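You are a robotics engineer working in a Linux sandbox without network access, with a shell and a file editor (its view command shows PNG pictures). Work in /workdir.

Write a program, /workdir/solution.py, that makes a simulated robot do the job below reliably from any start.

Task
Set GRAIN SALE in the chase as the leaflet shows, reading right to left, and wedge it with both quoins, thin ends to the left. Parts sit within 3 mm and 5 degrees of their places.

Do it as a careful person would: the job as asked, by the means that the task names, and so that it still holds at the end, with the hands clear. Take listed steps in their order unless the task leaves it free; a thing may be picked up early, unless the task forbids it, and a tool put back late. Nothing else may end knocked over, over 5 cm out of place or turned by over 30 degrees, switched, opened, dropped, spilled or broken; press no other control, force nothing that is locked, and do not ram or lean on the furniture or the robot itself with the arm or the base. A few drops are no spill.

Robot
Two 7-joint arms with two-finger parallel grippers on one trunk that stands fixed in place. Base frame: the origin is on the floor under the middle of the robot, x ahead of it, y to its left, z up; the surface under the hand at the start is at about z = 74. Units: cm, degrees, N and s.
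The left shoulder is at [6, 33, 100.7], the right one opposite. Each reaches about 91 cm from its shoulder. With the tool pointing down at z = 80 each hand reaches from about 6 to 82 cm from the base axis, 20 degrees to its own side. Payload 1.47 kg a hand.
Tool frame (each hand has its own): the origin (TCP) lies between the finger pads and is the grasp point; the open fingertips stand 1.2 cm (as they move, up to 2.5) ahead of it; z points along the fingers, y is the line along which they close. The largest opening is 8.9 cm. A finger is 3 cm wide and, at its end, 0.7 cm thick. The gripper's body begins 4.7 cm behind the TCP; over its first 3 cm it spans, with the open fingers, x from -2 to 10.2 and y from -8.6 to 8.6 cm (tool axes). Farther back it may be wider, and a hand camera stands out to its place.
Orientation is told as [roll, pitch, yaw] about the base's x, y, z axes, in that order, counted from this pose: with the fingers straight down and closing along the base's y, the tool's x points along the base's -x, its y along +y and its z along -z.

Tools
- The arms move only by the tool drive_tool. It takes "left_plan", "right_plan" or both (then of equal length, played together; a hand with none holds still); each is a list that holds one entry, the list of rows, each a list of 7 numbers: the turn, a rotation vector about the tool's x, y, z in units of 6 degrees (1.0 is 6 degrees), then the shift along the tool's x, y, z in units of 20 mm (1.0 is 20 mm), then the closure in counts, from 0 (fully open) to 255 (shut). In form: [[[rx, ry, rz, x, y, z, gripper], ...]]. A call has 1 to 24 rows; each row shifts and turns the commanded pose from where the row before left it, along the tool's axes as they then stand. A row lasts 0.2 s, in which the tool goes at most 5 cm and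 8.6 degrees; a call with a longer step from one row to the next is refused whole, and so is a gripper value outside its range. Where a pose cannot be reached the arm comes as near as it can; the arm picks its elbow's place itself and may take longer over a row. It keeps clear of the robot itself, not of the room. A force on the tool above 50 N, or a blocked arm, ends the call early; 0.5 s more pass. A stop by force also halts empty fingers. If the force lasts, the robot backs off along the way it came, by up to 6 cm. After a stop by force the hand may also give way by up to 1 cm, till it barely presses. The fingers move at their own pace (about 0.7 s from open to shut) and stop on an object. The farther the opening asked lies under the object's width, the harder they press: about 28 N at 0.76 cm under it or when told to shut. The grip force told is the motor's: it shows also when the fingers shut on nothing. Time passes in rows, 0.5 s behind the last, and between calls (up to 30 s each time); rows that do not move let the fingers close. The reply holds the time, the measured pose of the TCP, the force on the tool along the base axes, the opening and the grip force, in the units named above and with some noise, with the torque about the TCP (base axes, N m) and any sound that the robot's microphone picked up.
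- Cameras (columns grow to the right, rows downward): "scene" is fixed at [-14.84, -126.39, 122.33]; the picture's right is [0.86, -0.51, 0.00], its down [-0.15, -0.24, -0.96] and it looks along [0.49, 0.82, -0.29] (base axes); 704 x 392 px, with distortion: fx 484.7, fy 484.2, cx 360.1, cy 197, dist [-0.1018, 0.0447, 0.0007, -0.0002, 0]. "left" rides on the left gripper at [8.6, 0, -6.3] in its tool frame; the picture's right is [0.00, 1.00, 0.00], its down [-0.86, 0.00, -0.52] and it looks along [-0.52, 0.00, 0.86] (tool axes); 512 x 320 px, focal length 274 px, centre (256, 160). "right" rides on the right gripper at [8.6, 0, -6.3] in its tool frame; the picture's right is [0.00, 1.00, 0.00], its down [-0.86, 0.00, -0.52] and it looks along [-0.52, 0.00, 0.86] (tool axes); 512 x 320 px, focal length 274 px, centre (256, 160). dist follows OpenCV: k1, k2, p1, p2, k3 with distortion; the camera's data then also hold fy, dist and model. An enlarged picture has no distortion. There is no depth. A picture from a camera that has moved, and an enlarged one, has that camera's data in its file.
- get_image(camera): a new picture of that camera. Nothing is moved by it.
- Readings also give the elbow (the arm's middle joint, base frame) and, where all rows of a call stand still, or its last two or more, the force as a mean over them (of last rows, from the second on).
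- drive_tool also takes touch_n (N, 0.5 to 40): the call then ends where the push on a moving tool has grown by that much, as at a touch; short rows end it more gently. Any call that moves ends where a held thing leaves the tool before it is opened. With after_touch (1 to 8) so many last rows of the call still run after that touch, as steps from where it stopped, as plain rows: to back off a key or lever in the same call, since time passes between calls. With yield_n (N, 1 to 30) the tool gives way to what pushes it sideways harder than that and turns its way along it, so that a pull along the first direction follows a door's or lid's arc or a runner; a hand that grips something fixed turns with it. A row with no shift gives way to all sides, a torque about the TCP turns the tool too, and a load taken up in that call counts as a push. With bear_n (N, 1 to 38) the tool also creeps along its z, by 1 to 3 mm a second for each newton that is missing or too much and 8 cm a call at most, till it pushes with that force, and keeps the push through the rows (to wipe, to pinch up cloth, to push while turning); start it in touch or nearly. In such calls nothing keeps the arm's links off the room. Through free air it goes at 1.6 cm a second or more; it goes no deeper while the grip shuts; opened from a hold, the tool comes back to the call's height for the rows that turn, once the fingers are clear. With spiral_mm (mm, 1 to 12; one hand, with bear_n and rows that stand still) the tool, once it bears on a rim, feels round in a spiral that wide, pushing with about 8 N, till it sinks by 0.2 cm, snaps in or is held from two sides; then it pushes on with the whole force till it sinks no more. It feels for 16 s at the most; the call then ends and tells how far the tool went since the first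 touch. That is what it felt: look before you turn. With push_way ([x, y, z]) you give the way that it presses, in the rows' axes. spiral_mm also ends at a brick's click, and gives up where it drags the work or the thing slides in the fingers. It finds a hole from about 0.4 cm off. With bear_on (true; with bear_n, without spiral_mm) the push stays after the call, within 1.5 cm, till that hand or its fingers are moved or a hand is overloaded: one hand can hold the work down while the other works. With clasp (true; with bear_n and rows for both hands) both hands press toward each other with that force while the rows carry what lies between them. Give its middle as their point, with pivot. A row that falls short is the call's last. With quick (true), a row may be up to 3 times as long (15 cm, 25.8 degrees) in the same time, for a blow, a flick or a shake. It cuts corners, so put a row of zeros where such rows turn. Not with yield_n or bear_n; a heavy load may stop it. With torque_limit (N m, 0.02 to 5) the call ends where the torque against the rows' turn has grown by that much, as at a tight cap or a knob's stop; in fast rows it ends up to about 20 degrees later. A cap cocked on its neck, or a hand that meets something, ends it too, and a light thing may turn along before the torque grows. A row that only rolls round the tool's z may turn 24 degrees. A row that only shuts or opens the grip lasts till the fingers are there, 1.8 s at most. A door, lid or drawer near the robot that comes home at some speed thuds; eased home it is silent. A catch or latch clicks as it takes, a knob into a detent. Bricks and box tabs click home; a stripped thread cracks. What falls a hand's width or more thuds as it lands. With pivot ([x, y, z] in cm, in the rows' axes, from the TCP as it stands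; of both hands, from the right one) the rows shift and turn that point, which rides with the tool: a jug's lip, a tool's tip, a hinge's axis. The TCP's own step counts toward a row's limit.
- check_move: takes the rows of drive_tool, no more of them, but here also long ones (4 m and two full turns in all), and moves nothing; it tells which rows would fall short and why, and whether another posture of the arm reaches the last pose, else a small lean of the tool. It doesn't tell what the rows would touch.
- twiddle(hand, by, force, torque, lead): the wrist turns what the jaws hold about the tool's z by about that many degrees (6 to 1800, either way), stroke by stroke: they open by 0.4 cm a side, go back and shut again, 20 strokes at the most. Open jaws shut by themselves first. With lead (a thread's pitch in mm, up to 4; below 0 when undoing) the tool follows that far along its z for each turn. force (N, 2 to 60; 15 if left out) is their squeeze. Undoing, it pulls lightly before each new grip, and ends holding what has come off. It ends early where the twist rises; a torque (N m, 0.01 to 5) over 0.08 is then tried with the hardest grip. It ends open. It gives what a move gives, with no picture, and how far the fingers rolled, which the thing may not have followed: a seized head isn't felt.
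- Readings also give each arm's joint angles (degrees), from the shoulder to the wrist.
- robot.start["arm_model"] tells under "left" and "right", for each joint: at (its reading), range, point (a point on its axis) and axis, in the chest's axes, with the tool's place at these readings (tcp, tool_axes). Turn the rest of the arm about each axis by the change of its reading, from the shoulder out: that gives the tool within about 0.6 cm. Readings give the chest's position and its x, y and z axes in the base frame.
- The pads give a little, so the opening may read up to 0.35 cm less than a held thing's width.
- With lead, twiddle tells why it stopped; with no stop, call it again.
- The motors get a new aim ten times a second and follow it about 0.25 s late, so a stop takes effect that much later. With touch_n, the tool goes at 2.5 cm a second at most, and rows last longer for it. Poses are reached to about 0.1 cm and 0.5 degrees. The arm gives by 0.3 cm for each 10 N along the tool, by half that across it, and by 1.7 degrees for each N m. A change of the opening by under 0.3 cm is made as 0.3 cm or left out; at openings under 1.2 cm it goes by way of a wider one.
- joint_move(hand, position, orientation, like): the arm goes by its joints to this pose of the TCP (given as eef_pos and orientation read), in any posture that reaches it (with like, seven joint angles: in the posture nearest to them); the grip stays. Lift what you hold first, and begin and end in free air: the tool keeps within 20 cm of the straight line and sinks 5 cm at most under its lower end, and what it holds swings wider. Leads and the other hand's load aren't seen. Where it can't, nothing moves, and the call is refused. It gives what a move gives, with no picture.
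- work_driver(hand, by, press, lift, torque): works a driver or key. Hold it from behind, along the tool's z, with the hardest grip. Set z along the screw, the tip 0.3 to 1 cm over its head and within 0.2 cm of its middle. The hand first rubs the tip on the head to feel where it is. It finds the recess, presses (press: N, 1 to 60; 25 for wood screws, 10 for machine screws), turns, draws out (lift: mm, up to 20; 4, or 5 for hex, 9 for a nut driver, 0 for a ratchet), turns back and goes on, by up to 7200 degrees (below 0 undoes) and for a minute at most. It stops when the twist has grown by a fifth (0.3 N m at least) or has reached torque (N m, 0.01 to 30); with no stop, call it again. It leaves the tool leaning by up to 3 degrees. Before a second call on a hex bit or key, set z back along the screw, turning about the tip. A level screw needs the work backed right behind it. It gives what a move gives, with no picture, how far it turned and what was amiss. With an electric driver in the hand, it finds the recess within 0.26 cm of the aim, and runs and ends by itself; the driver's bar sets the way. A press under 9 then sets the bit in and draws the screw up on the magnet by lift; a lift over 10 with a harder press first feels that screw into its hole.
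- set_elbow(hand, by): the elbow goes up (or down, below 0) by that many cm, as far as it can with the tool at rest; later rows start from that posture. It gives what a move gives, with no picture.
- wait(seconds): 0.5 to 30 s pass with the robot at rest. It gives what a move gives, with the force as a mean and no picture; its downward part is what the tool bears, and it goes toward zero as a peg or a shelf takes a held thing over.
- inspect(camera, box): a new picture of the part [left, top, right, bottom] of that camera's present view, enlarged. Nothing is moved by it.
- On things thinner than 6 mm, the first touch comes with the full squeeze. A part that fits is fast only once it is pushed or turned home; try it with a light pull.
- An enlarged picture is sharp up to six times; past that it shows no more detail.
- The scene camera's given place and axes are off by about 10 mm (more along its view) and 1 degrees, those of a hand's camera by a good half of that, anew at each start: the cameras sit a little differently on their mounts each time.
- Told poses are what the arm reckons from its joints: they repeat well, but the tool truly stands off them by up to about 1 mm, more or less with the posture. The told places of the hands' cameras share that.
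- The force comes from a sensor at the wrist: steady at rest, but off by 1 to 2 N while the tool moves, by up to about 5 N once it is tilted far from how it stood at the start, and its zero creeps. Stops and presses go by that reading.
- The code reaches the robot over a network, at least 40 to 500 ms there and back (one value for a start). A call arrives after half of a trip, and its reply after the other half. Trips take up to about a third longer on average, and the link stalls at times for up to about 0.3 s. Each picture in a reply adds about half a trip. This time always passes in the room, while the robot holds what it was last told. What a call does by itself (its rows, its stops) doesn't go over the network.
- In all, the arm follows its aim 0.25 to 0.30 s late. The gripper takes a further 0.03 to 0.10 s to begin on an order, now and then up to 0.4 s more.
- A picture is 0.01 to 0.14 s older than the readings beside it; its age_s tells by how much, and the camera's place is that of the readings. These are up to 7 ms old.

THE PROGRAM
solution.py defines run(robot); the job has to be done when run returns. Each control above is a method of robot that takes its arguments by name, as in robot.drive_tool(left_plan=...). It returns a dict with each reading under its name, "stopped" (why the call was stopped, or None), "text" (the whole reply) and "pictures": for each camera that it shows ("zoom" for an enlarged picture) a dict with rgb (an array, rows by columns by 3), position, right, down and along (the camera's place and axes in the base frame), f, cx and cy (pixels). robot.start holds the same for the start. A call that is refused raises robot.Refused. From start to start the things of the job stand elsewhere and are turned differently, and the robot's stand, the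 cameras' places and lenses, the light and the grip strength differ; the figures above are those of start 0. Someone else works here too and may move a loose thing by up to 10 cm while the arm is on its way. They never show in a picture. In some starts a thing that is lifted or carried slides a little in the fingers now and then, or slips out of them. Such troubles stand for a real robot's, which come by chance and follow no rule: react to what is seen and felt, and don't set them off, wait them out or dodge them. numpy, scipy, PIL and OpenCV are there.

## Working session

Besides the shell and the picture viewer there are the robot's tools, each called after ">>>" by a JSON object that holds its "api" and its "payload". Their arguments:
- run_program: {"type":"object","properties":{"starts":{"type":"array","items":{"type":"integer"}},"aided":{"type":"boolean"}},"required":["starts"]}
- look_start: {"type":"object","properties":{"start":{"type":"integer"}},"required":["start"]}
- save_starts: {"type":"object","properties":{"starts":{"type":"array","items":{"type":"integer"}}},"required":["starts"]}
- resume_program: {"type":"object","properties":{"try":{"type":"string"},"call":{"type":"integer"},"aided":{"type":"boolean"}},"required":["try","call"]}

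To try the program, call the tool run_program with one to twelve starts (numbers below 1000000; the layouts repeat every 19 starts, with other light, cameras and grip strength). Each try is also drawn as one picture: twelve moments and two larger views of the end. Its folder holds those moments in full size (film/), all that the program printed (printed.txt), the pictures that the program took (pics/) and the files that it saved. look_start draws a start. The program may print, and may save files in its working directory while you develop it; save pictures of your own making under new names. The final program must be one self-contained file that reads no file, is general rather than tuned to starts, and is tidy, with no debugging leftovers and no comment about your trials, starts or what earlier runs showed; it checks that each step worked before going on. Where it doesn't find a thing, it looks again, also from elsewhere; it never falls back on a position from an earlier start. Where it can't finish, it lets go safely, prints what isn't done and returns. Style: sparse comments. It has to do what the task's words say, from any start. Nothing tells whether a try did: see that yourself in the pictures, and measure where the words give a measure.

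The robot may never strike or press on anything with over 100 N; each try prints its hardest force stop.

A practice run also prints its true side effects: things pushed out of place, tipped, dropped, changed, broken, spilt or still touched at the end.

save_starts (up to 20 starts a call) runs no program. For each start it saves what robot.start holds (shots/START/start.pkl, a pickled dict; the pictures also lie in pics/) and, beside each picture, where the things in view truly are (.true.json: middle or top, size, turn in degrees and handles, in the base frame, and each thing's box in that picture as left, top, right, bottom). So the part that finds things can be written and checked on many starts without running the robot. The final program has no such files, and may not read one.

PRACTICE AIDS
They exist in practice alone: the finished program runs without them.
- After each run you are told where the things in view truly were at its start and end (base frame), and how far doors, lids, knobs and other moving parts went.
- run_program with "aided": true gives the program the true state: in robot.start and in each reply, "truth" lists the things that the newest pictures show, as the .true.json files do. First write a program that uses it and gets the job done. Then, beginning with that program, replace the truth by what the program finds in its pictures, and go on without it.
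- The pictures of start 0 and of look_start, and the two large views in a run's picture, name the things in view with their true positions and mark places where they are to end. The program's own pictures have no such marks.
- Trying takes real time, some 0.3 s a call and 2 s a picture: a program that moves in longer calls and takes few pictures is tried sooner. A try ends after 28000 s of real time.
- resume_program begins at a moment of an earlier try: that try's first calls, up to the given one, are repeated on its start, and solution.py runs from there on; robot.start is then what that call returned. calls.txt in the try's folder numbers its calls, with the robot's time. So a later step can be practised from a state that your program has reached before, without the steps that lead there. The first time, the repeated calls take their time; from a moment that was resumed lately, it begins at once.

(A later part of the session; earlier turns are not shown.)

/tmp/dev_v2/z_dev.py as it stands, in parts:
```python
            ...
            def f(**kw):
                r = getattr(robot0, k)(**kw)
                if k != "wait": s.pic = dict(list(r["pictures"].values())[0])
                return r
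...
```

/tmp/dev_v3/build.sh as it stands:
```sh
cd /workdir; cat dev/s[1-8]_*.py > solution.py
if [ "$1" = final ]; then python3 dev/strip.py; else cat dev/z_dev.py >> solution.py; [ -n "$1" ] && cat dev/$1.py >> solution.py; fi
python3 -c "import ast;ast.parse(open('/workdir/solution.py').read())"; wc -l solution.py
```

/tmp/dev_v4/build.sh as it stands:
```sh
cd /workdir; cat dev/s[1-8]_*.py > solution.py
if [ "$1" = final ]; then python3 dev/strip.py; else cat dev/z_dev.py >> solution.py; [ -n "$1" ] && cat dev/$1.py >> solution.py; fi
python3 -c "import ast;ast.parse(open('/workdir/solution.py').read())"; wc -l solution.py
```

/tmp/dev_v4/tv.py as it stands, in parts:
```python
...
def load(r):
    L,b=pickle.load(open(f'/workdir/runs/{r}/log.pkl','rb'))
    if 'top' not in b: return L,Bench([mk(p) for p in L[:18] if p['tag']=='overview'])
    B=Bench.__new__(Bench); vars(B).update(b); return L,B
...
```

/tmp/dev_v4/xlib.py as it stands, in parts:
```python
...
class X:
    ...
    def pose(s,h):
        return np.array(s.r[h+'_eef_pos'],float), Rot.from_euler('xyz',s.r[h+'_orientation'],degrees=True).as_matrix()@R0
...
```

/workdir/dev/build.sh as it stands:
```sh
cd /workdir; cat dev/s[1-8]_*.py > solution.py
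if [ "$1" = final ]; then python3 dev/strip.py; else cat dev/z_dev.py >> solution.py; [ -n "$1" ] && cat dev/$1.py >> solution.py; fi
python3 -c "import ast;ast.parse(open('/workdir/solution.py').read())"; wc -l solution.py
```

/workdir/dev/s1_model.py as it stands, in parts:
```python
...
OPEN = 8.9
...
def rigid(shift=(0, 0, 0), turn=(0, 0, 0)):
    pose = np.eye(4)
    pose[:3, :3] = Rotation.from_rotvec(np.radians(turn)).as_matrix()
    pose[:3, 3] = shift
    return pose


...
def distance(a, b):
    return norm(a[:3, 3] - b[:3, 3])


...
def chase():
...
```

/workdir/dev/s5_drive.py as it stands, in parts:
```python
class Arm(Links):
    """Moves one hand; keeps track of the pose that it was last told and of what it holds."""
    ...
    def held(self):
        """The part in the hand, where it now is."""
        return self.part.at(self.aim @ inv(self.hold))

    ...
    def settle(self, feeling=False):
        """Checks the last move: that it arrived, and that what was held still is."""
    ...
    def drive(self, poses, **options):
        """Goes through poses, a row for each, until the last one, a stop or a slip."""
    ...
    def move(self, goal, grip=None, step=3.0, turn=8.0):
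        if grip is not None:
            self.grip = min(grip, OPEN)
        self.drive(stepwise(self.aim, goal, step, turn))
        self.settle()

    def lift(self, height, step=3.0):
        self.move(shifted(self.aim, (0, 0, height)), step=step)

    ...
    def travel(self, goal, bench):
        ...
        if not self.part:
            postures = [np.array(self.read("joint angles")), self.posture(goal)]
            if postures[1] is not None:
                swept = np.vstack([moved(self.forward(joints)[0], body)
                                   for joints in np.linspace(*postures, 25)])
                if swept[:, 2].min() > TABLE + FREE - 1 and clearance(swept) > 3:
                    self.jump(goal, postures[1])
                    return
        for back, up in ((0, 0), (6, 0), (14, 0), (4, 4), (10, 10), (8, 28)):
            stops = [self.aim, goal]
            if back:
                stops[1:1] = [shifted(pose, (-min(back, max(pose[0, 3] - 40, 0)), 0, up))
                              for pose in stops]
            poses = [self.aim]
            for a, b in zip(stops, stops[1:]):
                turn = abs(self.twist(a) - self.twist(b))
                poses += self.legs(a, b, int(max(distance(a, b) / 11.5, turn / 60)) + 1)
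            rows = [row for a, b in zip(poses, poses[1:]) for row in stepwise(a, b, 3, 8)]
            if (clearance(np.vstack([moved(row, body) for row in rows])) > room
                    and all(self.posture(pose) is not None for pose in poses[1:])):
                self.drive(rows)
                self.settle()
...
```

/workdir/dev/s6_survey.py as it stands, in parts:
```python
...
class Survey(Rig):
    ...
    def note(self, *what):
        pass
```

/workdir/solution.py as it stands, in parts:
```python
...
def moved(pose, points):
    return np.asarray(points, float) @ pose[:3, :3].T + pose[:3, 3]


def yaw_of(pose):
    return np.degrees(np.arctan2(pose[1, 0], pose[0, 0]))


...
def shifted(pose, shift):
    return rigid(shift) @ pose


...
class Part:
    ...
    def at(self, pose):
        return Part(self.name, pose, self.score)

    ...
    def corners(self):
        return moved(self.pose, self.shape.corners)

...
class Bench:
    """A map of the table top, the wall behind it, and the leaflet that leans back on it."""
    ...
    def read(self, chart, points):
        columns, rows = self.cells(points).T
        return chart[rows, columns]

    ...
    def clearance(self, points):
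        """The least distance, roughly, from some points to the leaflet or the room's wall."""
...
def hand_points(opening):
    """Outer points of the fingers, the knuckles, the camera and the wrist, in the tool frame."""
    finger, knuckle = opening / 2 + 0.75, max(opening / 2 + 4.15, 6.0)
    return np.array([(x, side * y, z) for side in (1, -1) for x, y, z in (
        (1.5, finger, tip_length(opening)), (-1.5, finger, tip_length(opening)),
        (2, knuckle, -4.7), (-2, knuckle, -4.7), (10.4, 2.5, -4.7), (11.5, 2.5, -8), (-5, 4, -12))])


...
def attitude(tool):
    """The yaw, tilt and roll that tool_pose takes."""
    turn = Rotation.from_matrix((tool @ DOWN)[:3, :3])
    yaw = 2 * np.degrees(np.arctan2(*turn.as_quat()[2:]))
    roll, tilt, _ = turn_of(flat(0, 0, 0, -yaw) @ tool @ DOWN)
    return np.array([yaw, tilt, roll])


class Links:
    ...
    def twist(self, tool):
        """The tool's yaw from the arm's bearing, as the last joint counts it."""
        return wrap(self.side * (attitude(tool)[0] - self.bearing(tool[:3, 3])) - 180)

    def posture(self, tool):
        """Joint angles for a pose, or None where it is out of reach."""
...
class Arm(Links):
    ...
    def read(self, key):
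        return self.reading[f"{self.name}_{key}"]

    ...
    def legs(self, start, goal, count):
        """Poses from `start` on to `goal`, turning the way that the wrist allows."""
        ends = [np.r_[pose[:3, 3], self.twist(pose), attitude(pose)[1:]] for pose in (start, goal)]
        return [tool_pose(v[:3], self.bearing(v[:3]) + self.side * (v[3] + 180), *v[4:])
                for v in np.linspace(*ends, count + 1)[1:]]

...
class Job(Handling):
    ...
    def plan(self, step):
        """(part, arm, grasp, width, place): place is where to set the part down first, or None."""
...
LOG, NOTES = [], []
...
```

View /tmp/a.png

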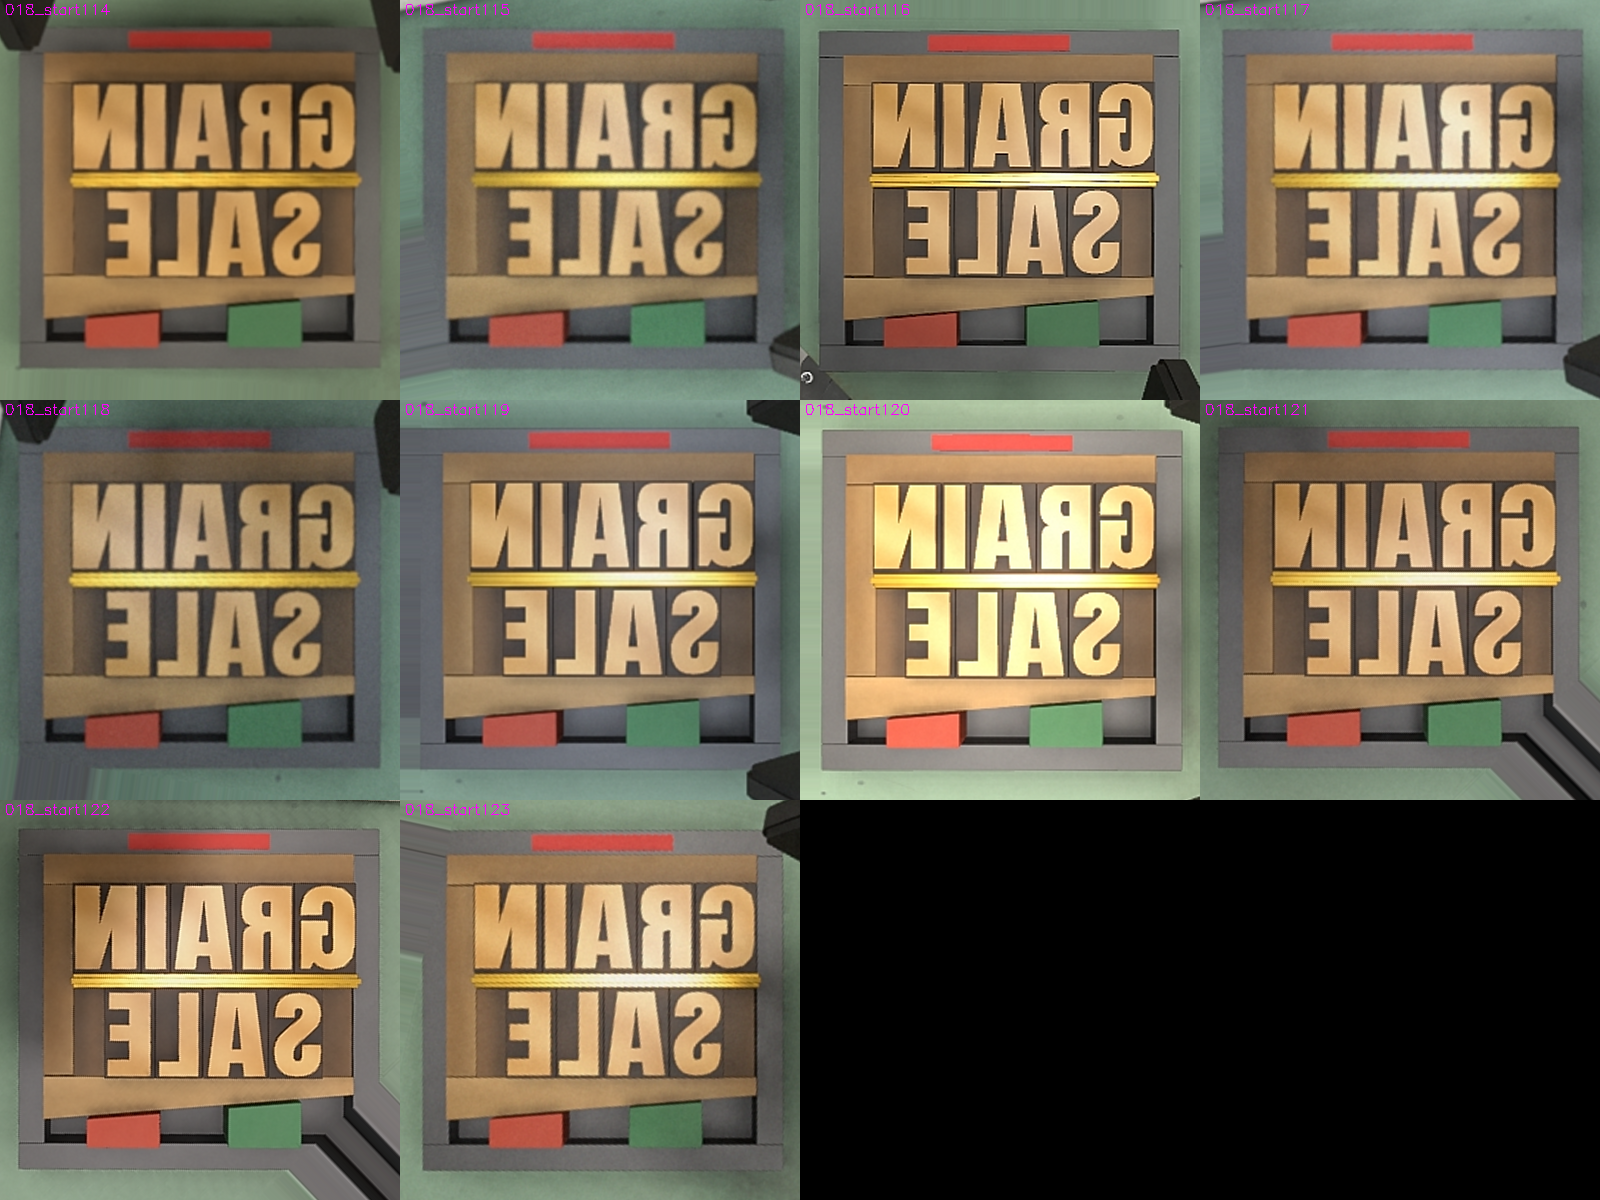

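```bash
cd /workdir; grep -n -B6 -A14 "no free way" runs/018_start115/notes.txt | cut -c1-190; grep -h "drift\|odd" runs/018*/notes.txt | cut -c1-120 | awk 'NR%3==0'; grep -c set_elbow runs/018*/calls.txt; grep -h " 0.00 \[" runs/018*/notes.txt | grep seen; grep -h early runs/018*/notes.txt | cut -c1-120
```

```text
103- 609.6 p67 plan rule [ 89.64 -32.56] right [ 18. -18.   0.] [ 66. -22.]
104- 622.9 p67 travel drift right [5.4, 57.0, -15.5, 56.4, 24.0, 52.4, 148.6]
105- 624.1 p68 spot rule [0.01 0.01 0.  ][ 0.   0.  -0.3] 0.77
106- 629.8 p68 close_on 0.80 0.79
107- 631.0 p69 offset 0.00
108- 633.5 p69 failed travel<go<put_down<bring<advance<work<run
109: 633.5 p69 RETRY there is no free way
110- 644.0 p69 travel drift right [26.1, 19.2, -15.6, 127.2, 23.0, 17.6, 154.2]
111- 649.2 p69 down -0.06
112- 651.8 p69 plan rule [ 66. -22.] right [197.   0.   0.] None
113- 658.5 p70 spot rule [ 0.07 -0.01  0.  ][ 0.   0.  -0.1] 0.77
114- 664.6 p70 close_on 0.80 0.79
115- 665.8 p71 offset 0.00
116- 671.8 p72 chase [0.09 0.16 0.  ][ 0.   0.  -0.1] 0.78 210
117- 678.1 p72 touch True -0.15
118- 680.5 p72 level [-0.4 -0.2 -1.7] [-0.02 -0.01  0.  ]
119- 698.5 p72 push True 0.54
120- 704.0 p73 chase [0.03 0.12 0.  ][ 0.  0. -0.] 0.78 225
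121- 704.0 p73 seen rule 0.93 [-0.03  0.06  0.08]
122- 704.0 p73 plan quad [ 54.27 -29.41] right [186.   0.   0.] None
123- 709.5 p74 spot quad [0.08 0.07 0.  ][0.  0.  0.2] 0.94
 214.8 p31 jump odd [20.2, 2.6, -9.2, 135.0, 0.8, 42.4, 122.7]
 360.5 p44 travel drift left [32.4, 45.5, 18.6, 79.1, -15.7, 57.8, -32.3]
 737.2 p74 travel drift right [-12.4, 44.2, 16.2, 73.2, -12.5, 64.2, 99.4]
 860.0 p89 travel drift right [17.4, 9.4, 16.7, 133.6, -4.3, 37.6, -58.5]
 277.4 p44 travel drift left [19.2, 58.3, 17.5, 55.7, -16.0, 68.1, -66.7]
 622.9 p67 travel drift right [5.4, 57.0, -15.5, 56.4, 24.0, 52.4, 148.6]
 827.6 p81 travel drift left [13.8, 65.6, -16.8, 44.3, 9.5, 45.4, 41.2]
 167.1 p24 travel drift left [10.6, 1.2, 16.0, 144.2, -0.2, 34.9, 72.3]
 527.7 p53 travel drift right [34.2, 28.8, 20.9, 107.2, -13.9, 46.3, -73.3]
 685.4 p64 jump odd [29.6, 4.2, 9.5, 135.4, -1.6, 40.6, -4.2]
 752.0 p78 jump odd [-16.1, 4.6, 8.1, 132.5, -1.1, 42.7, -90.3]
 926.1 p92 travel drift left [19.4, 10.2, 17.9, 132.7, -5.0, 37.6, -0.9]
1113.8 p110 jump odd [37.7, 1.7, 10.2, 141.5, -17.8, 6.1, 20.1]
 575.2 p55 travel drift right [12.8, 44.0, 17.0, 80.8, -13.9, 57.3, -49.4]
 132.4 p23 travel drift right [13.6, 41.2, 15.7, 85.6, -12.6, 54.8, 24.8]
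 460.5 p50 travel drift left [23.9, 36.5, 16.7, 93.9, -12.5, 51.6, 53.5]
 949.2 p87 travel drift right [26.5, 57.9, 19.9, 56.6, -18.0, 68.3, -53.9]
 391.5 p42 travel drift left [21.5, 45.4, 15.3, 78.3, -12.9, 58.1, -50.7]
 785.7 p70 travel drift left [49.4, 38.0, -16.1, 91.1, 12.6, 52.8, 118.6]
 417.5 p41 travel drift left [27.0, 67.0, 17.9, 39.6, -17.1, 74.7, -51.3]
 123.7 p22 jump odd [-20.7, -5.0, 8.9, 113.9, 31.4, 79.9, -110.1]
 331.6 p39 travel drift left [17.8, 33.5, 18.8, 99.3, -13.5, 49.5, -136.6]
 750.9 p67 travel drift right [14.4, 29.9, 16.7, 104.7, -11.4, 46.8, -143.0]
1129.0 p101 travel drift right [1.0, 24.0, 25.8, 114.9, -14.7, 44.3, -54.2]
  97.1 p22 jump odd [-21.3, -5.1, 9.3, 114.0, 31.4, 79.9, -110.3]
 345.4 p45 travel drift left [21.8, 55.3, -22.8, 55.6, 28.7, 76.5, 63.9]
 479.6 p57 travel drift right [-9.2, 19.0, 40.2, 125.6, -18.9, 41.0, -47.2]
 145.8 p28 travel drift right [23.0, 56.4, 16.1, 58.8, -14.5, 66.5, -63.6]
 350.3 p56 travel drift left [27.7, 25.6, -22.1, 117.5, 36.1, 25.3, 131.4]
runs/018_start114/calls.txt:10
runs/018_start115/calls.txt:15
runs/018_start116/calls.txt:11
runs/018_start117/calls.txt:7
runs/018_start118/calls.txt:12
runs/018_start119/calls.txt:8
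runs/018_start120/calls.txt:5
runs/018_start121/calls.txt:11
runs/018_start122/calls.txt:9
runs/018_start123/calls.txt:9
1165.6 p95 seen rule 0.00 [ 0.09  0.   -0.18]
 739.9 p104 seen rule 0.00 [ 0.01  0.   -0.31]
1140.6 p140 seen rule 0.00 [-0.04 -0.04  0.64]
 423.6 p49 early 4 1.50 [1.   0.06 0.  ] [ 0.  -0.1  0.1]
 524.1 p57 early 4 1.12 [1.   0.06 0.  ] [-0.6 -0.7  2.1]
 773.8 p77 early 4 1.27 [1.   0.06 0.  ] [-1.2 -1.   3.1]
 880.3 p90 early 4 1.08 [1.   0.05 0.  ] [-0.1  0.1  0.2]
 375.6 p51 early 4 1.95 [ 0.98 -0.2   0.  ] [ 0.1  0.1 -0.2]
 425.8 p55 early 4 2.22 [ 0.98 -0.2   0.  ] [0.2 0.1 0.2]
 521.7 p62 early 5.00 0.55 [ 0. -0. -1.] [0.  0.1 0.7]
 891.3 p86 early 4 2.00 [ 0.98 -0.2   0.  ] [-0.1 -0.3  1.8]
 549.1 p54 early 4 1.27 [0.7  0.72 0.  ] [ 0.3 -0.6  0.3]
 621.8 p60 early 5.00 0.24 [ 0. -0. -1.] [-0.2  0.   1. ]
 227.2 p30 early 4 1.06 [ 0.99 -0.13  0.  ] [0.1 0.8 0.7]
 448.8 p46 early 4 1.21 [ 0.99 -0.13  0.  ] [0.5 0.  0.1]
 537.8 p52 early 4 1.66 [ 0.99 -0.14  0.  ] [-0.6  0.3  0. ]
 966.4 p84 early 4 1.00 [ 0.99 -0.14  0.  ] [0.  0.  0.1]
 306.1 p37 early 4 1.18 [ 0.13 -0.99  0.  ] [-0.4  0.   0.1]
 805.8 p75 early 4 1.23 [ 0.14 -0.99  0.  ] [ 0.  -0.1  0. ]
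 232.0 p30 early 4 2.00 [ 1. -0.  0.] [ 0.   0.5 -0.2]
 236.6 p30 early 4 1.29 [ 1. -0.  0.] [0.1 0.2 2.9]
 577.2 p55 early 4 1.88 [ 1. -0.  0.] [0.1 0.  0.3]
 638.5 p59 early 4 2.01 [ 1. -0.  0.] [ 0.3 -0.2 -0.3]
 643.2 p59 early 4 1.15 [ 1. -0.  0.] [ 0.   0.2 -0.5]
 805.6 p71 early 4 1.53 [ 1. -0.  0.] [-0.4  0.7  2.5]
 259.1 p30 early 4 1.93 [ 1. -0.  0.] [ 0.3 -0.2  0.4]
 264.6 p30 early 4 0.91 [ 1. -0.  0.] [0.1 0.1 0.5]
 377.2 p38 early 4 0.94 [ 1. -0.  0.] [-1.  -0.1  0.1]
 439.1 p42 early 4 1.79 [ 1. -0.  0.] [-0.5  0.   0.2]
 679.9 p58 early 4 1.19 [ 1. -0.  0.] [0.3 0.6 0.5]
 954.9 p77 early 4 0.98 [ 1. -0.  0.] [-0.1 -0.3  2.1]
 405.0 p44 early 4 1.22 [-0.01  1.    0.  ] [-0.1  0.2 -0.1]
 462.8 p48 early 4 1.87 [-0.  1.  0.] [ 0.2 -0.2 -0.2]
 653.6 p60 early 4 1.07 [-0.  1.  0.] [0.8 0.  2.1]
 543.1 p62 early 4 1.08 [1.   0.02 0.  ] [-0.4 -0.7  2.3]
 648.5 p79 early 4 1.23 [0.98 0.2  0.  ] [-0.5  0.4  2. ]
```

```bash
cd /workdir; cat > /tmp/t.py <<'EOF'
import sys,pickle,time
exec(open('/workdir/solution.py').read())
class R: pass
L,b=pickle.load(open('runs/018_start115/log.pkl','rb')); r=R(); r.start=pickle.load(open("shots/1/start.pkl",'rb'))
job=Job(r); B=Bench.__new__(Bench); vars(B).update(b); job.bench=B
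p=L[68]; print(p['tag'], B.wall, B.leaflet[:2,3], B.half, yaw_of(B.leaflet))
job.chase=Part('chase',p['chase']); job.loose=[Part(n,q) for n,q in p['loose']]; job.placed=[Part(n,p['chase']@q) for n,q in p['placed']]
st=[s for s in job.steps if s.name=='rule'][0]
job.busy=[job.arms[1]]
part,arm,hold,w,place=job.plan(st); print(NOTES[-2:])
arm.part,arm.hold=part,hold; arm.aim=shifted(part.pose@hold,(0,0,4.2)); goal=shifted(place@hold,(0,0,4.2))
print(attitude(arm.aim),attitude(goal),arm.twist(arm.aim),arm.twist(goal))
body=np.vstack([hand_points(.8),part.at(inv(hold)).corners()])
print([B.clearance(moved(q,body)) for q in (arm.aim,goal)])
for q in arm.legs(arm.aim,goal,6): print(q[:3,3],B.clearance(moved(q,body)),arm.posture(q))
EOF
python3 /tmp/t.py; grep -n "relay" runs/018_start115/notes.txt
```

```text
take 100.0 [78.18 -5.75] 21.251037474063796 0.5729386976834864
["   0.0 p0 relay rule ('right', array([ 17., -18.,  -0.]), np.float64(0.8), array([ 66., -22.]), array([ 17., -18.,  -0.]))", '   0.0 p0 plan rule [ 89.64 -32.54] right [ 17. -18.  -0.] [ 66. -22.]']
[ 17.42 -18.    -0.  ] [ 17.42 -18.    -0.  ] 161.4275899510252 172.1089282888912
[np.float64(2.750926173253859), np.float64(6.129760381194056)]
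[ 79.23 -32.81  81.46] 1.3129356462927042 [ -0.99  50.42   0.    73.28   8.62  39.43 156.21]
[ 75.29 -31.06  81.46] -0.405461427030712 [  0.72  42.19   0.    87.91   8.98  32.86 157.27]
[ 71.35 -29.3   81.46] -2.1660245341800497 [  2.6   35.31   0.    99.9    9.22  27.58 158.58]
[ 67.41 -27.54  81.46] -0.8468246105460508 [  4.69  29.18   0.   110.33   9.32  23.11 160.13]
[ 63.47 -25.79  81.46] 2.632989720948867 [  7.03  23.53   0.   119.68   9.22  19.25 161.94]
[ 59.53 -24.03  81.46] 6.129760381194056 [  9.63  18.2    0.   128.21   8.8   15.9  164.12]
45: 307.2 p46 relay I ('left', array([207.,   8.,   0.]), np.float64(1.6), array([66., 22.]), array([207.,   8.,   0.]))
76: 462.1 p57 relay R ('left', array([132.,   0.,   0.]), np.float64(5.0), array([60., 14.]), array([87.,  0.,  0.]))
102: 609.6 p67 relay rule ('right', array([ 18., -18.,   0.]), np.float64(0.8), array([ 66., -22.]), array([-27., -18.,   0.]))
142: 814.0 p81 relay L ('left', array([216.,  24.,  12.]), np.float64(2.6), array([68., 14.]), array([216.,  24.,  12.]))
```

```bash
cd /workdir; python3 - <<'EOF'
def sub(f, a, b, n=1):
    s = open(f).read(); assert s.count(a) == n, (f, a, s.count(a)); open(f, "w").write(s.replace(a, b))
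sub("dev/s5_drive.py", """        for back, up in ((0, 0), (6, 0), (14, 0), (4, 4), (10, 10), (8, 28)):
            stops = [self.aim, goal]
            if back:
                stops[1:1] = [shifted(pose, (-min(back, max(pose[0, 3] - 40, 0)), 0, up))
                              for pose in stops]
""", """        for up, back in product((0, 4, 10, 28), (0, 6, 14, 24, 34)):
            stops = [self.aim, goal]
            front = max(max(self.aim[0, 3], goal[0, 3]) - back, 40)
            if back or up:
                stops[1:1] = [shifted(pose, (min(front - pose[0, 3], 0), 0, up)) for pose in stops]
""")
EOF
cat > dev/drop.py <<'EOF'


# ---- practice only: lets parts fall on the way, to exercise the recovery ----
MODE, COUNT = "way", 5
_travel, _state = Arm.travel, {}
def _travel2(self, goal, bench):
    if "rng" not in _state:
        _state["rng"] = rng = np.random.default_rng(int(abs(JOB.arms[0].mount[0, 3] * 1e6)) % 100000)
        _state["todo"] = set(rng.choice(17, COUNT, replace=False).tolist())
    rng = _state["rng"]
    caller = [f.name for f in traceback.extract_stack(limit=5)]
    if self.part and "set_in" in caller and len(JOB.placed) in _state["todo"]:
        _state["todo"].discard(len(JOB.placed))
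        if MODE == "way":
            left = rng.uniform(0, 14)
            part = max(1 - left / distance(self.aim, goal), 0)
            spot = self.legs(self.aim, goal, 50)[int(part * 49)]
            _travel(self, spot, bench)
        else:
            self.lift(5)
            self.move(self.aim @ rigid(turn=(rng.choice([-1, 1]) * rng.uniform(35, 50), 0, 0) if rng.random() < .6 else (0, rng.uniform(40, 55), 0)))
        JOB.note("RETRY-INJECT", self.part.name, inv(JOB.chase.pose) @ self.held().pose)
        grip, self.grip = self.grip, min(self.held_width + 1.5, OPEN)
        self.drive([self.aim])
        self.grip = grip
        self.drive([self.aim])
        self.settle()
    _travel(self, goal, bench)
Arm.travel = _travel2
EOF
sh dev/build.sh drop
```

```text
2172 solution.py
```

>>> {"api": "run_program", "payload": {"starts": [0,5,7,13,14,17], "aided": true}}

```text
start 0: the program ran to its end; ended at 2046 s after 1242 calls; force stops 0; side effects: none; picture: runs/019_start0/film.png
truly, at the start (base frame, cm): steel chase middle [48.9, -8.6, 75.0], turned -87.0 degrees; long furniture stick middle [57.0, -31.5, 74.8], turned -77.0 degrees; short furniture stick middle [61.2, 12.7, 74.8], turned -175.0 degrees; brass rule middle [44.3, -38.2, 75.2], turned 169.0 degrees; wooden g letter middle [43.0, 9.5, 75.2], turned -87.0 degrees; wooden r letter middle [36.2, 20.2, 75.2], turned 102.0 degrees; wooden a letter middle [64.9, 25.2, 75.2], turned -138.0 degrees; wooden i letter middle [48.7, 25.6, 75.2], turned 112.0 degrees; wooden n letter middle [52.2, 7.1, 75.2], turned -90.0 degrees; blank quad middle [39.9, -46.9, 74.8], turned 21.0 degrees; wooden s letter middle [33.3, -9.7, 75.2], turned -131.0 degrees; wooden a letter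 middle [59.9, 33.6, 75.2], turned 155.0 degrees; wooden l letter middle [31.3, 4.8, 75.2], turned 1.0 degrees; wooden e letter middle [40.4, 32.2, 75.2], turned -155.0 degrees; blank quad middle [72.5, -34.1, 74.8], turned -95.0 degrees; tapered foot stick middle [42.2, -25.1, 74.8], turned -167.0 degrees
truly, at the end (base frame, cm): steel chase middle [48.9, -8.6, 75.0], turned -87.0 degrees; long furniture stick middle [56.2, -8.2, 75.5], turned -87.0 degrees; short furniture stick middle [49.5, -0.7, 75.5], turned 93.0 degrees; brass rule middle [44.3, -38.2, 75.2], turned 169.0 degrees; wooden g letter middle [43.0, 9.5, 75.2], turned -87.0 degrees; wooden r letter middle [36.2, 20.2, 75.2], turned 102.0 degrees; wooden a letter middle [52.9, -3.7, 78.2], turned -93.0 degrees; wooden i letter middle [52.7, -6.0, 75.9], turned 93.0 degrees; wooden n letter middle [52.4, -3.3, 75.9], turned -86.0 degrees; blank quad middle [39.9, -46.9, 74.8], turned 21.0 degrees; wooden s letter middle [33.3, -9.7, 75.2], turned -131.0 degrees; wooden a letter middle [59.9, 33.6, 75.2], turned 155.0 degrees; wooden l letter middle [31.3, 4.8, 75.2], turned 1.0 degrees; wooden e letter middle [40.4, 32.2, 75.2], turned -155.0 degrees; blank quad middle [72.5, -34.1, 74.8], turned -95.0 degrees; tapered foot stick middle [42.2, -25.1, 74.8], turned -167.0 degrees
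Stopped: it found no way there; nothing moved
Not in place: A, R, G, rule, quad, E, L, A, S, quad, foot stick, red quoin, green quoin
4 placed 12 retries

start 5: the program ran to its end; ended at 2423 s after 1275 calls; force stops 0; side effects: none; picture: runs/019_start5/film.png
truly, at the start (base frame, cm): steel chase middle [58.7, 3.0, 75.0], turned -90.0 degrees; long furniture stick middle [56.0, -17.4, 74.8], turned -118.0 degrees; short furniture stick middle [76.2, 40.2, 74.8], turned -118.0 degrees; brass rule middle [65.9, -18.2, 75.2], turned -107.0 degrees; wooden g letter middle [53.3, 18.4, 75.2], turned -38.0 degrees; wooden r letter middle [65.2, 23.7, 75.2], turned 32.0 degrees; wooden a letter middle [41.7, 13.4, 75.2], turned 85.0 degrees; wooden i letter middle [54.3, 26.5, 75.2], turned -76.0 degrees; wooden n letter middle [46.1, 23.8, 75.2], turned 0.0 degrees; blank quad middle [39.7, -23.0, 74.8], turned 79.0 degrees; wooden s letter middle [42.8, -6.4, 75.2], turned 138.0 degrees; wooden a letter middle [70.4, 32.4, 75.2], turned 165.0 degrees; wooden l letter middle [49.7, 33.8, 75.2], turned 30.0 degrees; wooden e letter middle [62.1, 35.7, 75.2], turned -48.0 degrees; blank quad middle [67.9, -36.8, 74.8], turned 42.0 degrees; tapered foot stick middle [46.4, -21.1, 74.8], turned 89.0 degrees
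truly, at the end (base frame, cm): steel chase middle [58.7, 3.0, 75.0], turned -90.0 degrees; long furniture stick middle [66.0, 3.0, 75.5], turned 90.0 degrees; short furniture stick middle [59.7, 10.9, 75.5], turned -90.0 degrees; brass rule middle [59.8, 2.2, 75.9], turned -90.0 degrees; wooden g letter middle [62.7, -3.9, 75.9], turned -90.0 degrees; wooden r letter middle [62.7, -0.6, 75.9], turned -90.0 degrees; wooden a letter middle [62.7, 2.9, 75.9], turned -90.0 degrees; wooden i letter middle [62.7, 5.5, 75.9], turned -90.0 degrees; wooden n letter middle [62.7, 8.2, 75.9], turned -90.0 degrees; blank quad middle [56.9, -4.7, 75.5], turned 90.0 degrees; wooden s letter middle [56.9, -2.3, 75.9], turned -90.0 degrees; wooden a letter middle [56.9, 1.0, 75.9], turned -90.0 degrees; wooden l letter middle [56.9, 4.2, 75.9], turned -90.0 degrees; wooden e letter middle [56.9, 6.9, 75.9], turned -90.0 degrees; blank quad middle [56.9, 9.2, 75.5], turned 90.0 degrees; tapered foot stick middle [53.2, 3.0, 75.5], turned -90.0 degrees
The forme is set and wedged.
17 placed 13 retries

start 7: the program ran to its end; ended at 1794 s after 1004 calls; force stops 0; side effects: none; picture: runs/019_start7/film.png
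truly, at the start (base frame, cm): steel chase middle [55.0, -1.6, 75.0], turned 0.0 degrees; long furniture stick middle [66.9, -41.4, 74.8], turned -26.0 degrees; short furniture stick middle [62.9, 24.8, 74.8], turned -7.0 degrees; brass rule middle [60.4, -24.9, 75.2], turned -93.0 degrees; wooden g letter middle [74.2, 40.6, 75.2], turned 165.0 degrees; wooden r letter middle [56.2, 43.3, 75.2], turned -123.0 degrees; wooden a letter middle [47.3, 29.0, 75.2], turned 70.0 degrees; wooden i letter middle [65.6, 12.0, 75.2], turned 129.0 degrees; wooden n letter middle [75.9, 29.0, 75.2], turned 179.0 degrees; blank quad middle [41.0, -9.1, 74.8], turned -161.0 degrees; wooden s letter middle [39.9, 16.6, 75.2], turned -146.0 degrees; wooden a letter middle [39.5, 33.2, 75.2], turned 129.0 degrees; wooden l letter middle [55.2, 13.9, 75.2], turned -149.0 degrees; wooden e letter middle [50.5, -19.5, 75.2], turned 100.0 degrees; blank quad middle [69.3, -31.3, 74.8], turned 80.0 degrees; tapered foot stick middle [41.4, -28.1, 74.8], turned 67.0 degrees
truly, at the end (base frame, cm): steel chase middle [55.0, -1.6, 75.0], turned 0.0 degrees; long furniture stick middle [55.0, 5.7, 75.5], turned 0.0 degrees; short furniture stick middle [47.1, -0.6, 75.5], turned 0.0 degrees; brass rule middle [55.8, -0.6, 75.9], turned 0.0 degrees; wooden g letter middle [61.9, 2.3, 75.9], turned 0.0 degrees; wooden r letter middle [58.6, 2.3, 75.9], turned 0.0 degrees; wooden a letter middle [55.2, 2.3, 75.9], turned 0.0 degrees; wooden i letter middle [52.6, 2.3, 75.9], turned 0.0 degrees; wooden n letter middle [49.9, 2.3, 75.9], turned 0.0 degrees; blank quad middle [48.8, -3.5, 75.5], turned 180.0 degrees; wooden s letter middle [60.2, -3.5, 75.9], turned 0.0 degrees; wooden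 a letter middle [56.9, -3.5, 75.9], turned 0.0 degrees; wooden l letter middle [53.8, -3.5, 75.9], turned 0.0 degrees; wooden e letter middle [51.1, -3.5, 75.9], turned 0.0 degrees; blank quad middle [62.7, -3.5, 75.5], turned 180.0 degrees; tapered foot stick middle [55.0, -7.2, 75.5], turned 0.0 degrees
The forme is set and wedged.
17 placed 11 retries

start 13: the program ran to its end; ended at 3334 s after 2564 calls; force stops 0; side effects: none; picture: runs/019_start13/film.png
truly, at the start (base frame, cm): steel chase middle [57.1, 1.1, 75.0], turned -169.0 degrees; long furniture stick middle [53.6, -28.5, 74.8], turned 173.0 degrees; short furniture stick middle [54.2, 54.7, 74.8], turned 155.0 degrees; brass rule middle [40.4, -22.0, 75.2], turned -80.0 degrees; wooden g letter middle [64.1, 40.7, 75.2], turned 142.0 degrees; wooden r letter middle [61.7, 49.5, 75.2], turned -23.0 degrees; wooden a letter middle [53.6, 29.1, 75.2], turned -157.0 degrees; wooden i letter middle [52.2, 38.0, 75.2], turned -32.0 degrees; wooden n letter middle [64.4, 22.6, 75.2], turned -122.0 degrees; blank quad middle [73.9, -30.4, 74.8], turned 146.0 degrees; wooden s letter middle [39.4, 25.6, 75.2], turned 8.0 degrees; wooden a letter middle [73.0, 47.7, 75.2], turned -132.0 degrees; wooden l letter middle [49.1, 21.3, 75.2], turned -170.0 degrees; wooden e letter middle [41.6, 49.6, 75.2], turned 26.0 degrees; blank quad middle [69.3, -17.2, 74.8], turned -120.0 degrees; tapered foot stick middle [39.4, -1.7, 74.8], turned -73.0 degrees
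truly, at the end (base frame, cm): steel chase middle [57.1, 1.1, 75.0], turned -169.0 degrees; long furniture stick middle [58.5, -6.1, 75.5], turned -169.0 degrees; short furniture stick middle [65.0, 1.6, 75.5], turned -169.0 degrees; brass rule middle [56.4, -0.1, 75.9], turned 11.0 degrees; wooden g letter middle [51.1, -4.1, 75.9], turned -169.0 degrees; wooden r letter middle [54.4, -3.5, 75.9], turned -169.0 degrees; wooden a letter middle [54.8, 2.5, 75.9], turned -169.0 degrees; wooden i letter middle [60.3, -2.3, 75.9], turned 11.0 degrees; wooden n letter middle [62.9, -1.8, 75.9], turned -169.0 degrees; blank quad middle [62.8, 4.1, 75.5], turned -169.0 degrees; wooden s letter middle [51.5, 2.0, 75.9], turned -169.0 degrees; wooden a letter middle [57.7, -2.8, 75.9], turned -169.0 degrees; wooden l letter middle [57.9, 3.1, 75.9], turned -169.0 degrees; wooden e letter middle [60.5, 3.7, 75.9], turned -169.0 degrees; blank quad middle [53.3, -2.1, 77.8], turned -20.0 degrees; tapered foot stick middle [39.4, -1.7, 74.8], turned -73.0 degrees
Stopped: it is not to be seen
Not in place: quad, foot stick, red quoin, green quoin
13 placed 18 retries

start 14: the program ran to its end; ended at 2167 s after 1135 calls; force stops 0; side effects: none; picture: runs/019_start14/film.png
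truly, at the start (base frame, cm): steel chase middle [48.8, 2.0, 75.0], turned -90.0 degrees; long furniture stick middle [61.1, -16.3, 74.8], turned 91.0 degrees; short furniture stick middle [48.9, 40.0, 74.8], turned 25.0 degrees; brass rule middle [53.6, -19.3, 75.2], turned -120.0 degrees; wooden g letter middle [54.3, 20.6, 75.2], turned 159.0 degrees; wooden r letter middle [33.3, 40.0, 75.2], turned 53.0 degrees; wooden a letter middle [33.5, -7.4, 75.2], turned 176.0 degrees; wooden i letter middle [30.7, 9.6, 75.2], turned 126.0 degrees; wooden n letter middle [41.5, 45.3, 75.2], turned -12.0 degrees; blank quad middle [35.9, 3.3, 74.8], turned 0.0 degrees; wooden s letter middle [60.2, 44.7, 75.2], turned 86.0 degrees; wooden a letter middle [35.5, 33.6, 75.2], turned 96.0 degrees; wooden l letter middle [30.9, 20.3, 75.2], turned -29.0 degrees; wooden e letter middle [49.6, 28.4, 75.2], turned 122.0 degrees; blank quad middle [30.6, 0.5, 74.8], turned 85.0 degrees; tapered foot stick middle [37.7, -24.7, 74.8], turned -44.0 degrees
truly, at the end (base frame, cm): steel chase middle [48.8, 2.0, 75.0], turned -90.0 degrees; long furniture stick middle [56.1, 2.0, 75.5], turned 90.0 degrees; short furniture stick middle [49.9, 9.9, 75.5], turned -90.0 degrees; brass rule middle [49.9, 1.2, 75.9], turned -90.0 degrees; wooden g letter middle [52.8, -4.9, 75.9], turned -90.0 degrees; wooden r letter middle [52.8, -1.6, 75.9], turned -90.0 degrees; wooden a letter middle [52.8, 1.8, 75.9], turned -90.0 degrees; wooden i letter middle [52.8, 4.4, 75.9], turned 90.0 degrees; wooden n letter middle [52.8, 7.1, 75.9], turned -90.0 degrees; blank quad middle [47.0, 8.2, 75.5], turned 90.0 degrees; wooden s letter middle [47.0, -3.2, 75.9], turned -90.0 degrees;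 wooden a letter middle [47.0, 0.1, 75.9], turned -90.0 degrees; wooden l letter middle [47.0, 3.2, 75.9], turned -90.0 degrees; wooden e letter middle [47.0, 5.9, 75.9], turned -90.0 degrees; blank quad middle [47.0, -5.7, 75.5], turned 90.0 degrees; tapered foot stick middle [43.3, 2.0, 75.5], turned -90.0 degrees
The forme is set and wedged.
17 placed 16 retries

start 17: the program ran to its end; ended at 1882 s after 1231 calls; force stops 0; side effects: none; picture: runs/019_start17/film.png
truly, at the start (base frame, cm): steel chase middle [52.7, 1.0, 75.0], turned -10.0 degrees; long furniture stick middle [81.7, -27.4, 74.8], turned 59.0 degrees; short furniture stick middle [83.4, 37.9, 74.8], turned -128.0 degrees; brass rule middle [51.0, -23.5, 75.2], turned -5.0 degrees; wooden g letter middle [70.1, 31.6, 75.2], turned 171.0 degrees; wooden r letter middle [65.9, 44.0, 75.2], turned -170.0 degrees; wooden a letter middle [53.5, 33.9, 75.2], turned 71.0 degrees; wooden i letter middle [46.2, 33.7, 75.2], turned 6.0 degrees; wooden n letter middle [69.7, -4.8, 75.2], turned 75.0 degrees; blank quad middle [73.1, -16.8, 74.8], turned -87.0 degrees; wooden s letter middle [77.7, 56.3, 75.2], turned 82.0 degrees; wooden a letter middle [49.7, 25.9, 75.2], turned 18.0 degrees; wooden l letter middle [67.1, 24.1, 75.2], turned -121.0 degrees; wooden e letter middle [55.8, 43.6, 75.2], turned 18.0 degrees; blank quad middle [64.8, -43.1, 74.8], turned 106.0 degrees; tapered foot stick middle [48.8, -37.0, 74.8], turned 104.0 degrees
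truly, at the end (base frame, cm): steel chase middle [52.7, 1.0, 75.0], turned -10.0 degrees; long furniture stick middle [54.0, 8.2, 75.5], turned 170.0 degrees; short furniture stick middle [45.1, 3.5, 75.5], turned 170.0 degrees; brass rule middle [53.7, 1.9, 75.9], turned -10.0 degrees; wooden g letter middle [60.2, 3.6, 75.9], turned -10.0 degrees; wooden r letter middle [57.0, 4.2, 75.9], turned -10.0 degrees; wooden a letter middle [54.3, -1.2, 75.9], turned -10.0 degrees; wooden i letter middle [51.1, 5.3, 75.9], turned -10.0 degrees; wooden n letter middle [48.4, 5.8, 75.9], turned -10.0 degrees; blank quad middle [60.1, -2.2, 75.5], turned -10.0 degrees; wooden s letter middle [57.6, -1.8, 75.9], turned -10.0 degrees; wooden a letter middle [53.6, 4.9, 75.9], turned -10.0 degrees; wooden l letter middle [51.2, -0.6, 75.9], turned -10.0 degrees; wooden e letter middle [48.6, -0.1, 75.9], turned -10.0 degrees; blank quad middle [46.3, 0.3, 75.5], turned 170.0 degrees; tapered foot stick middle [51.6, -4.4, 75.5], turned -10.0 degrees
The forme is set and wedged.
17 placed 10 retries
```

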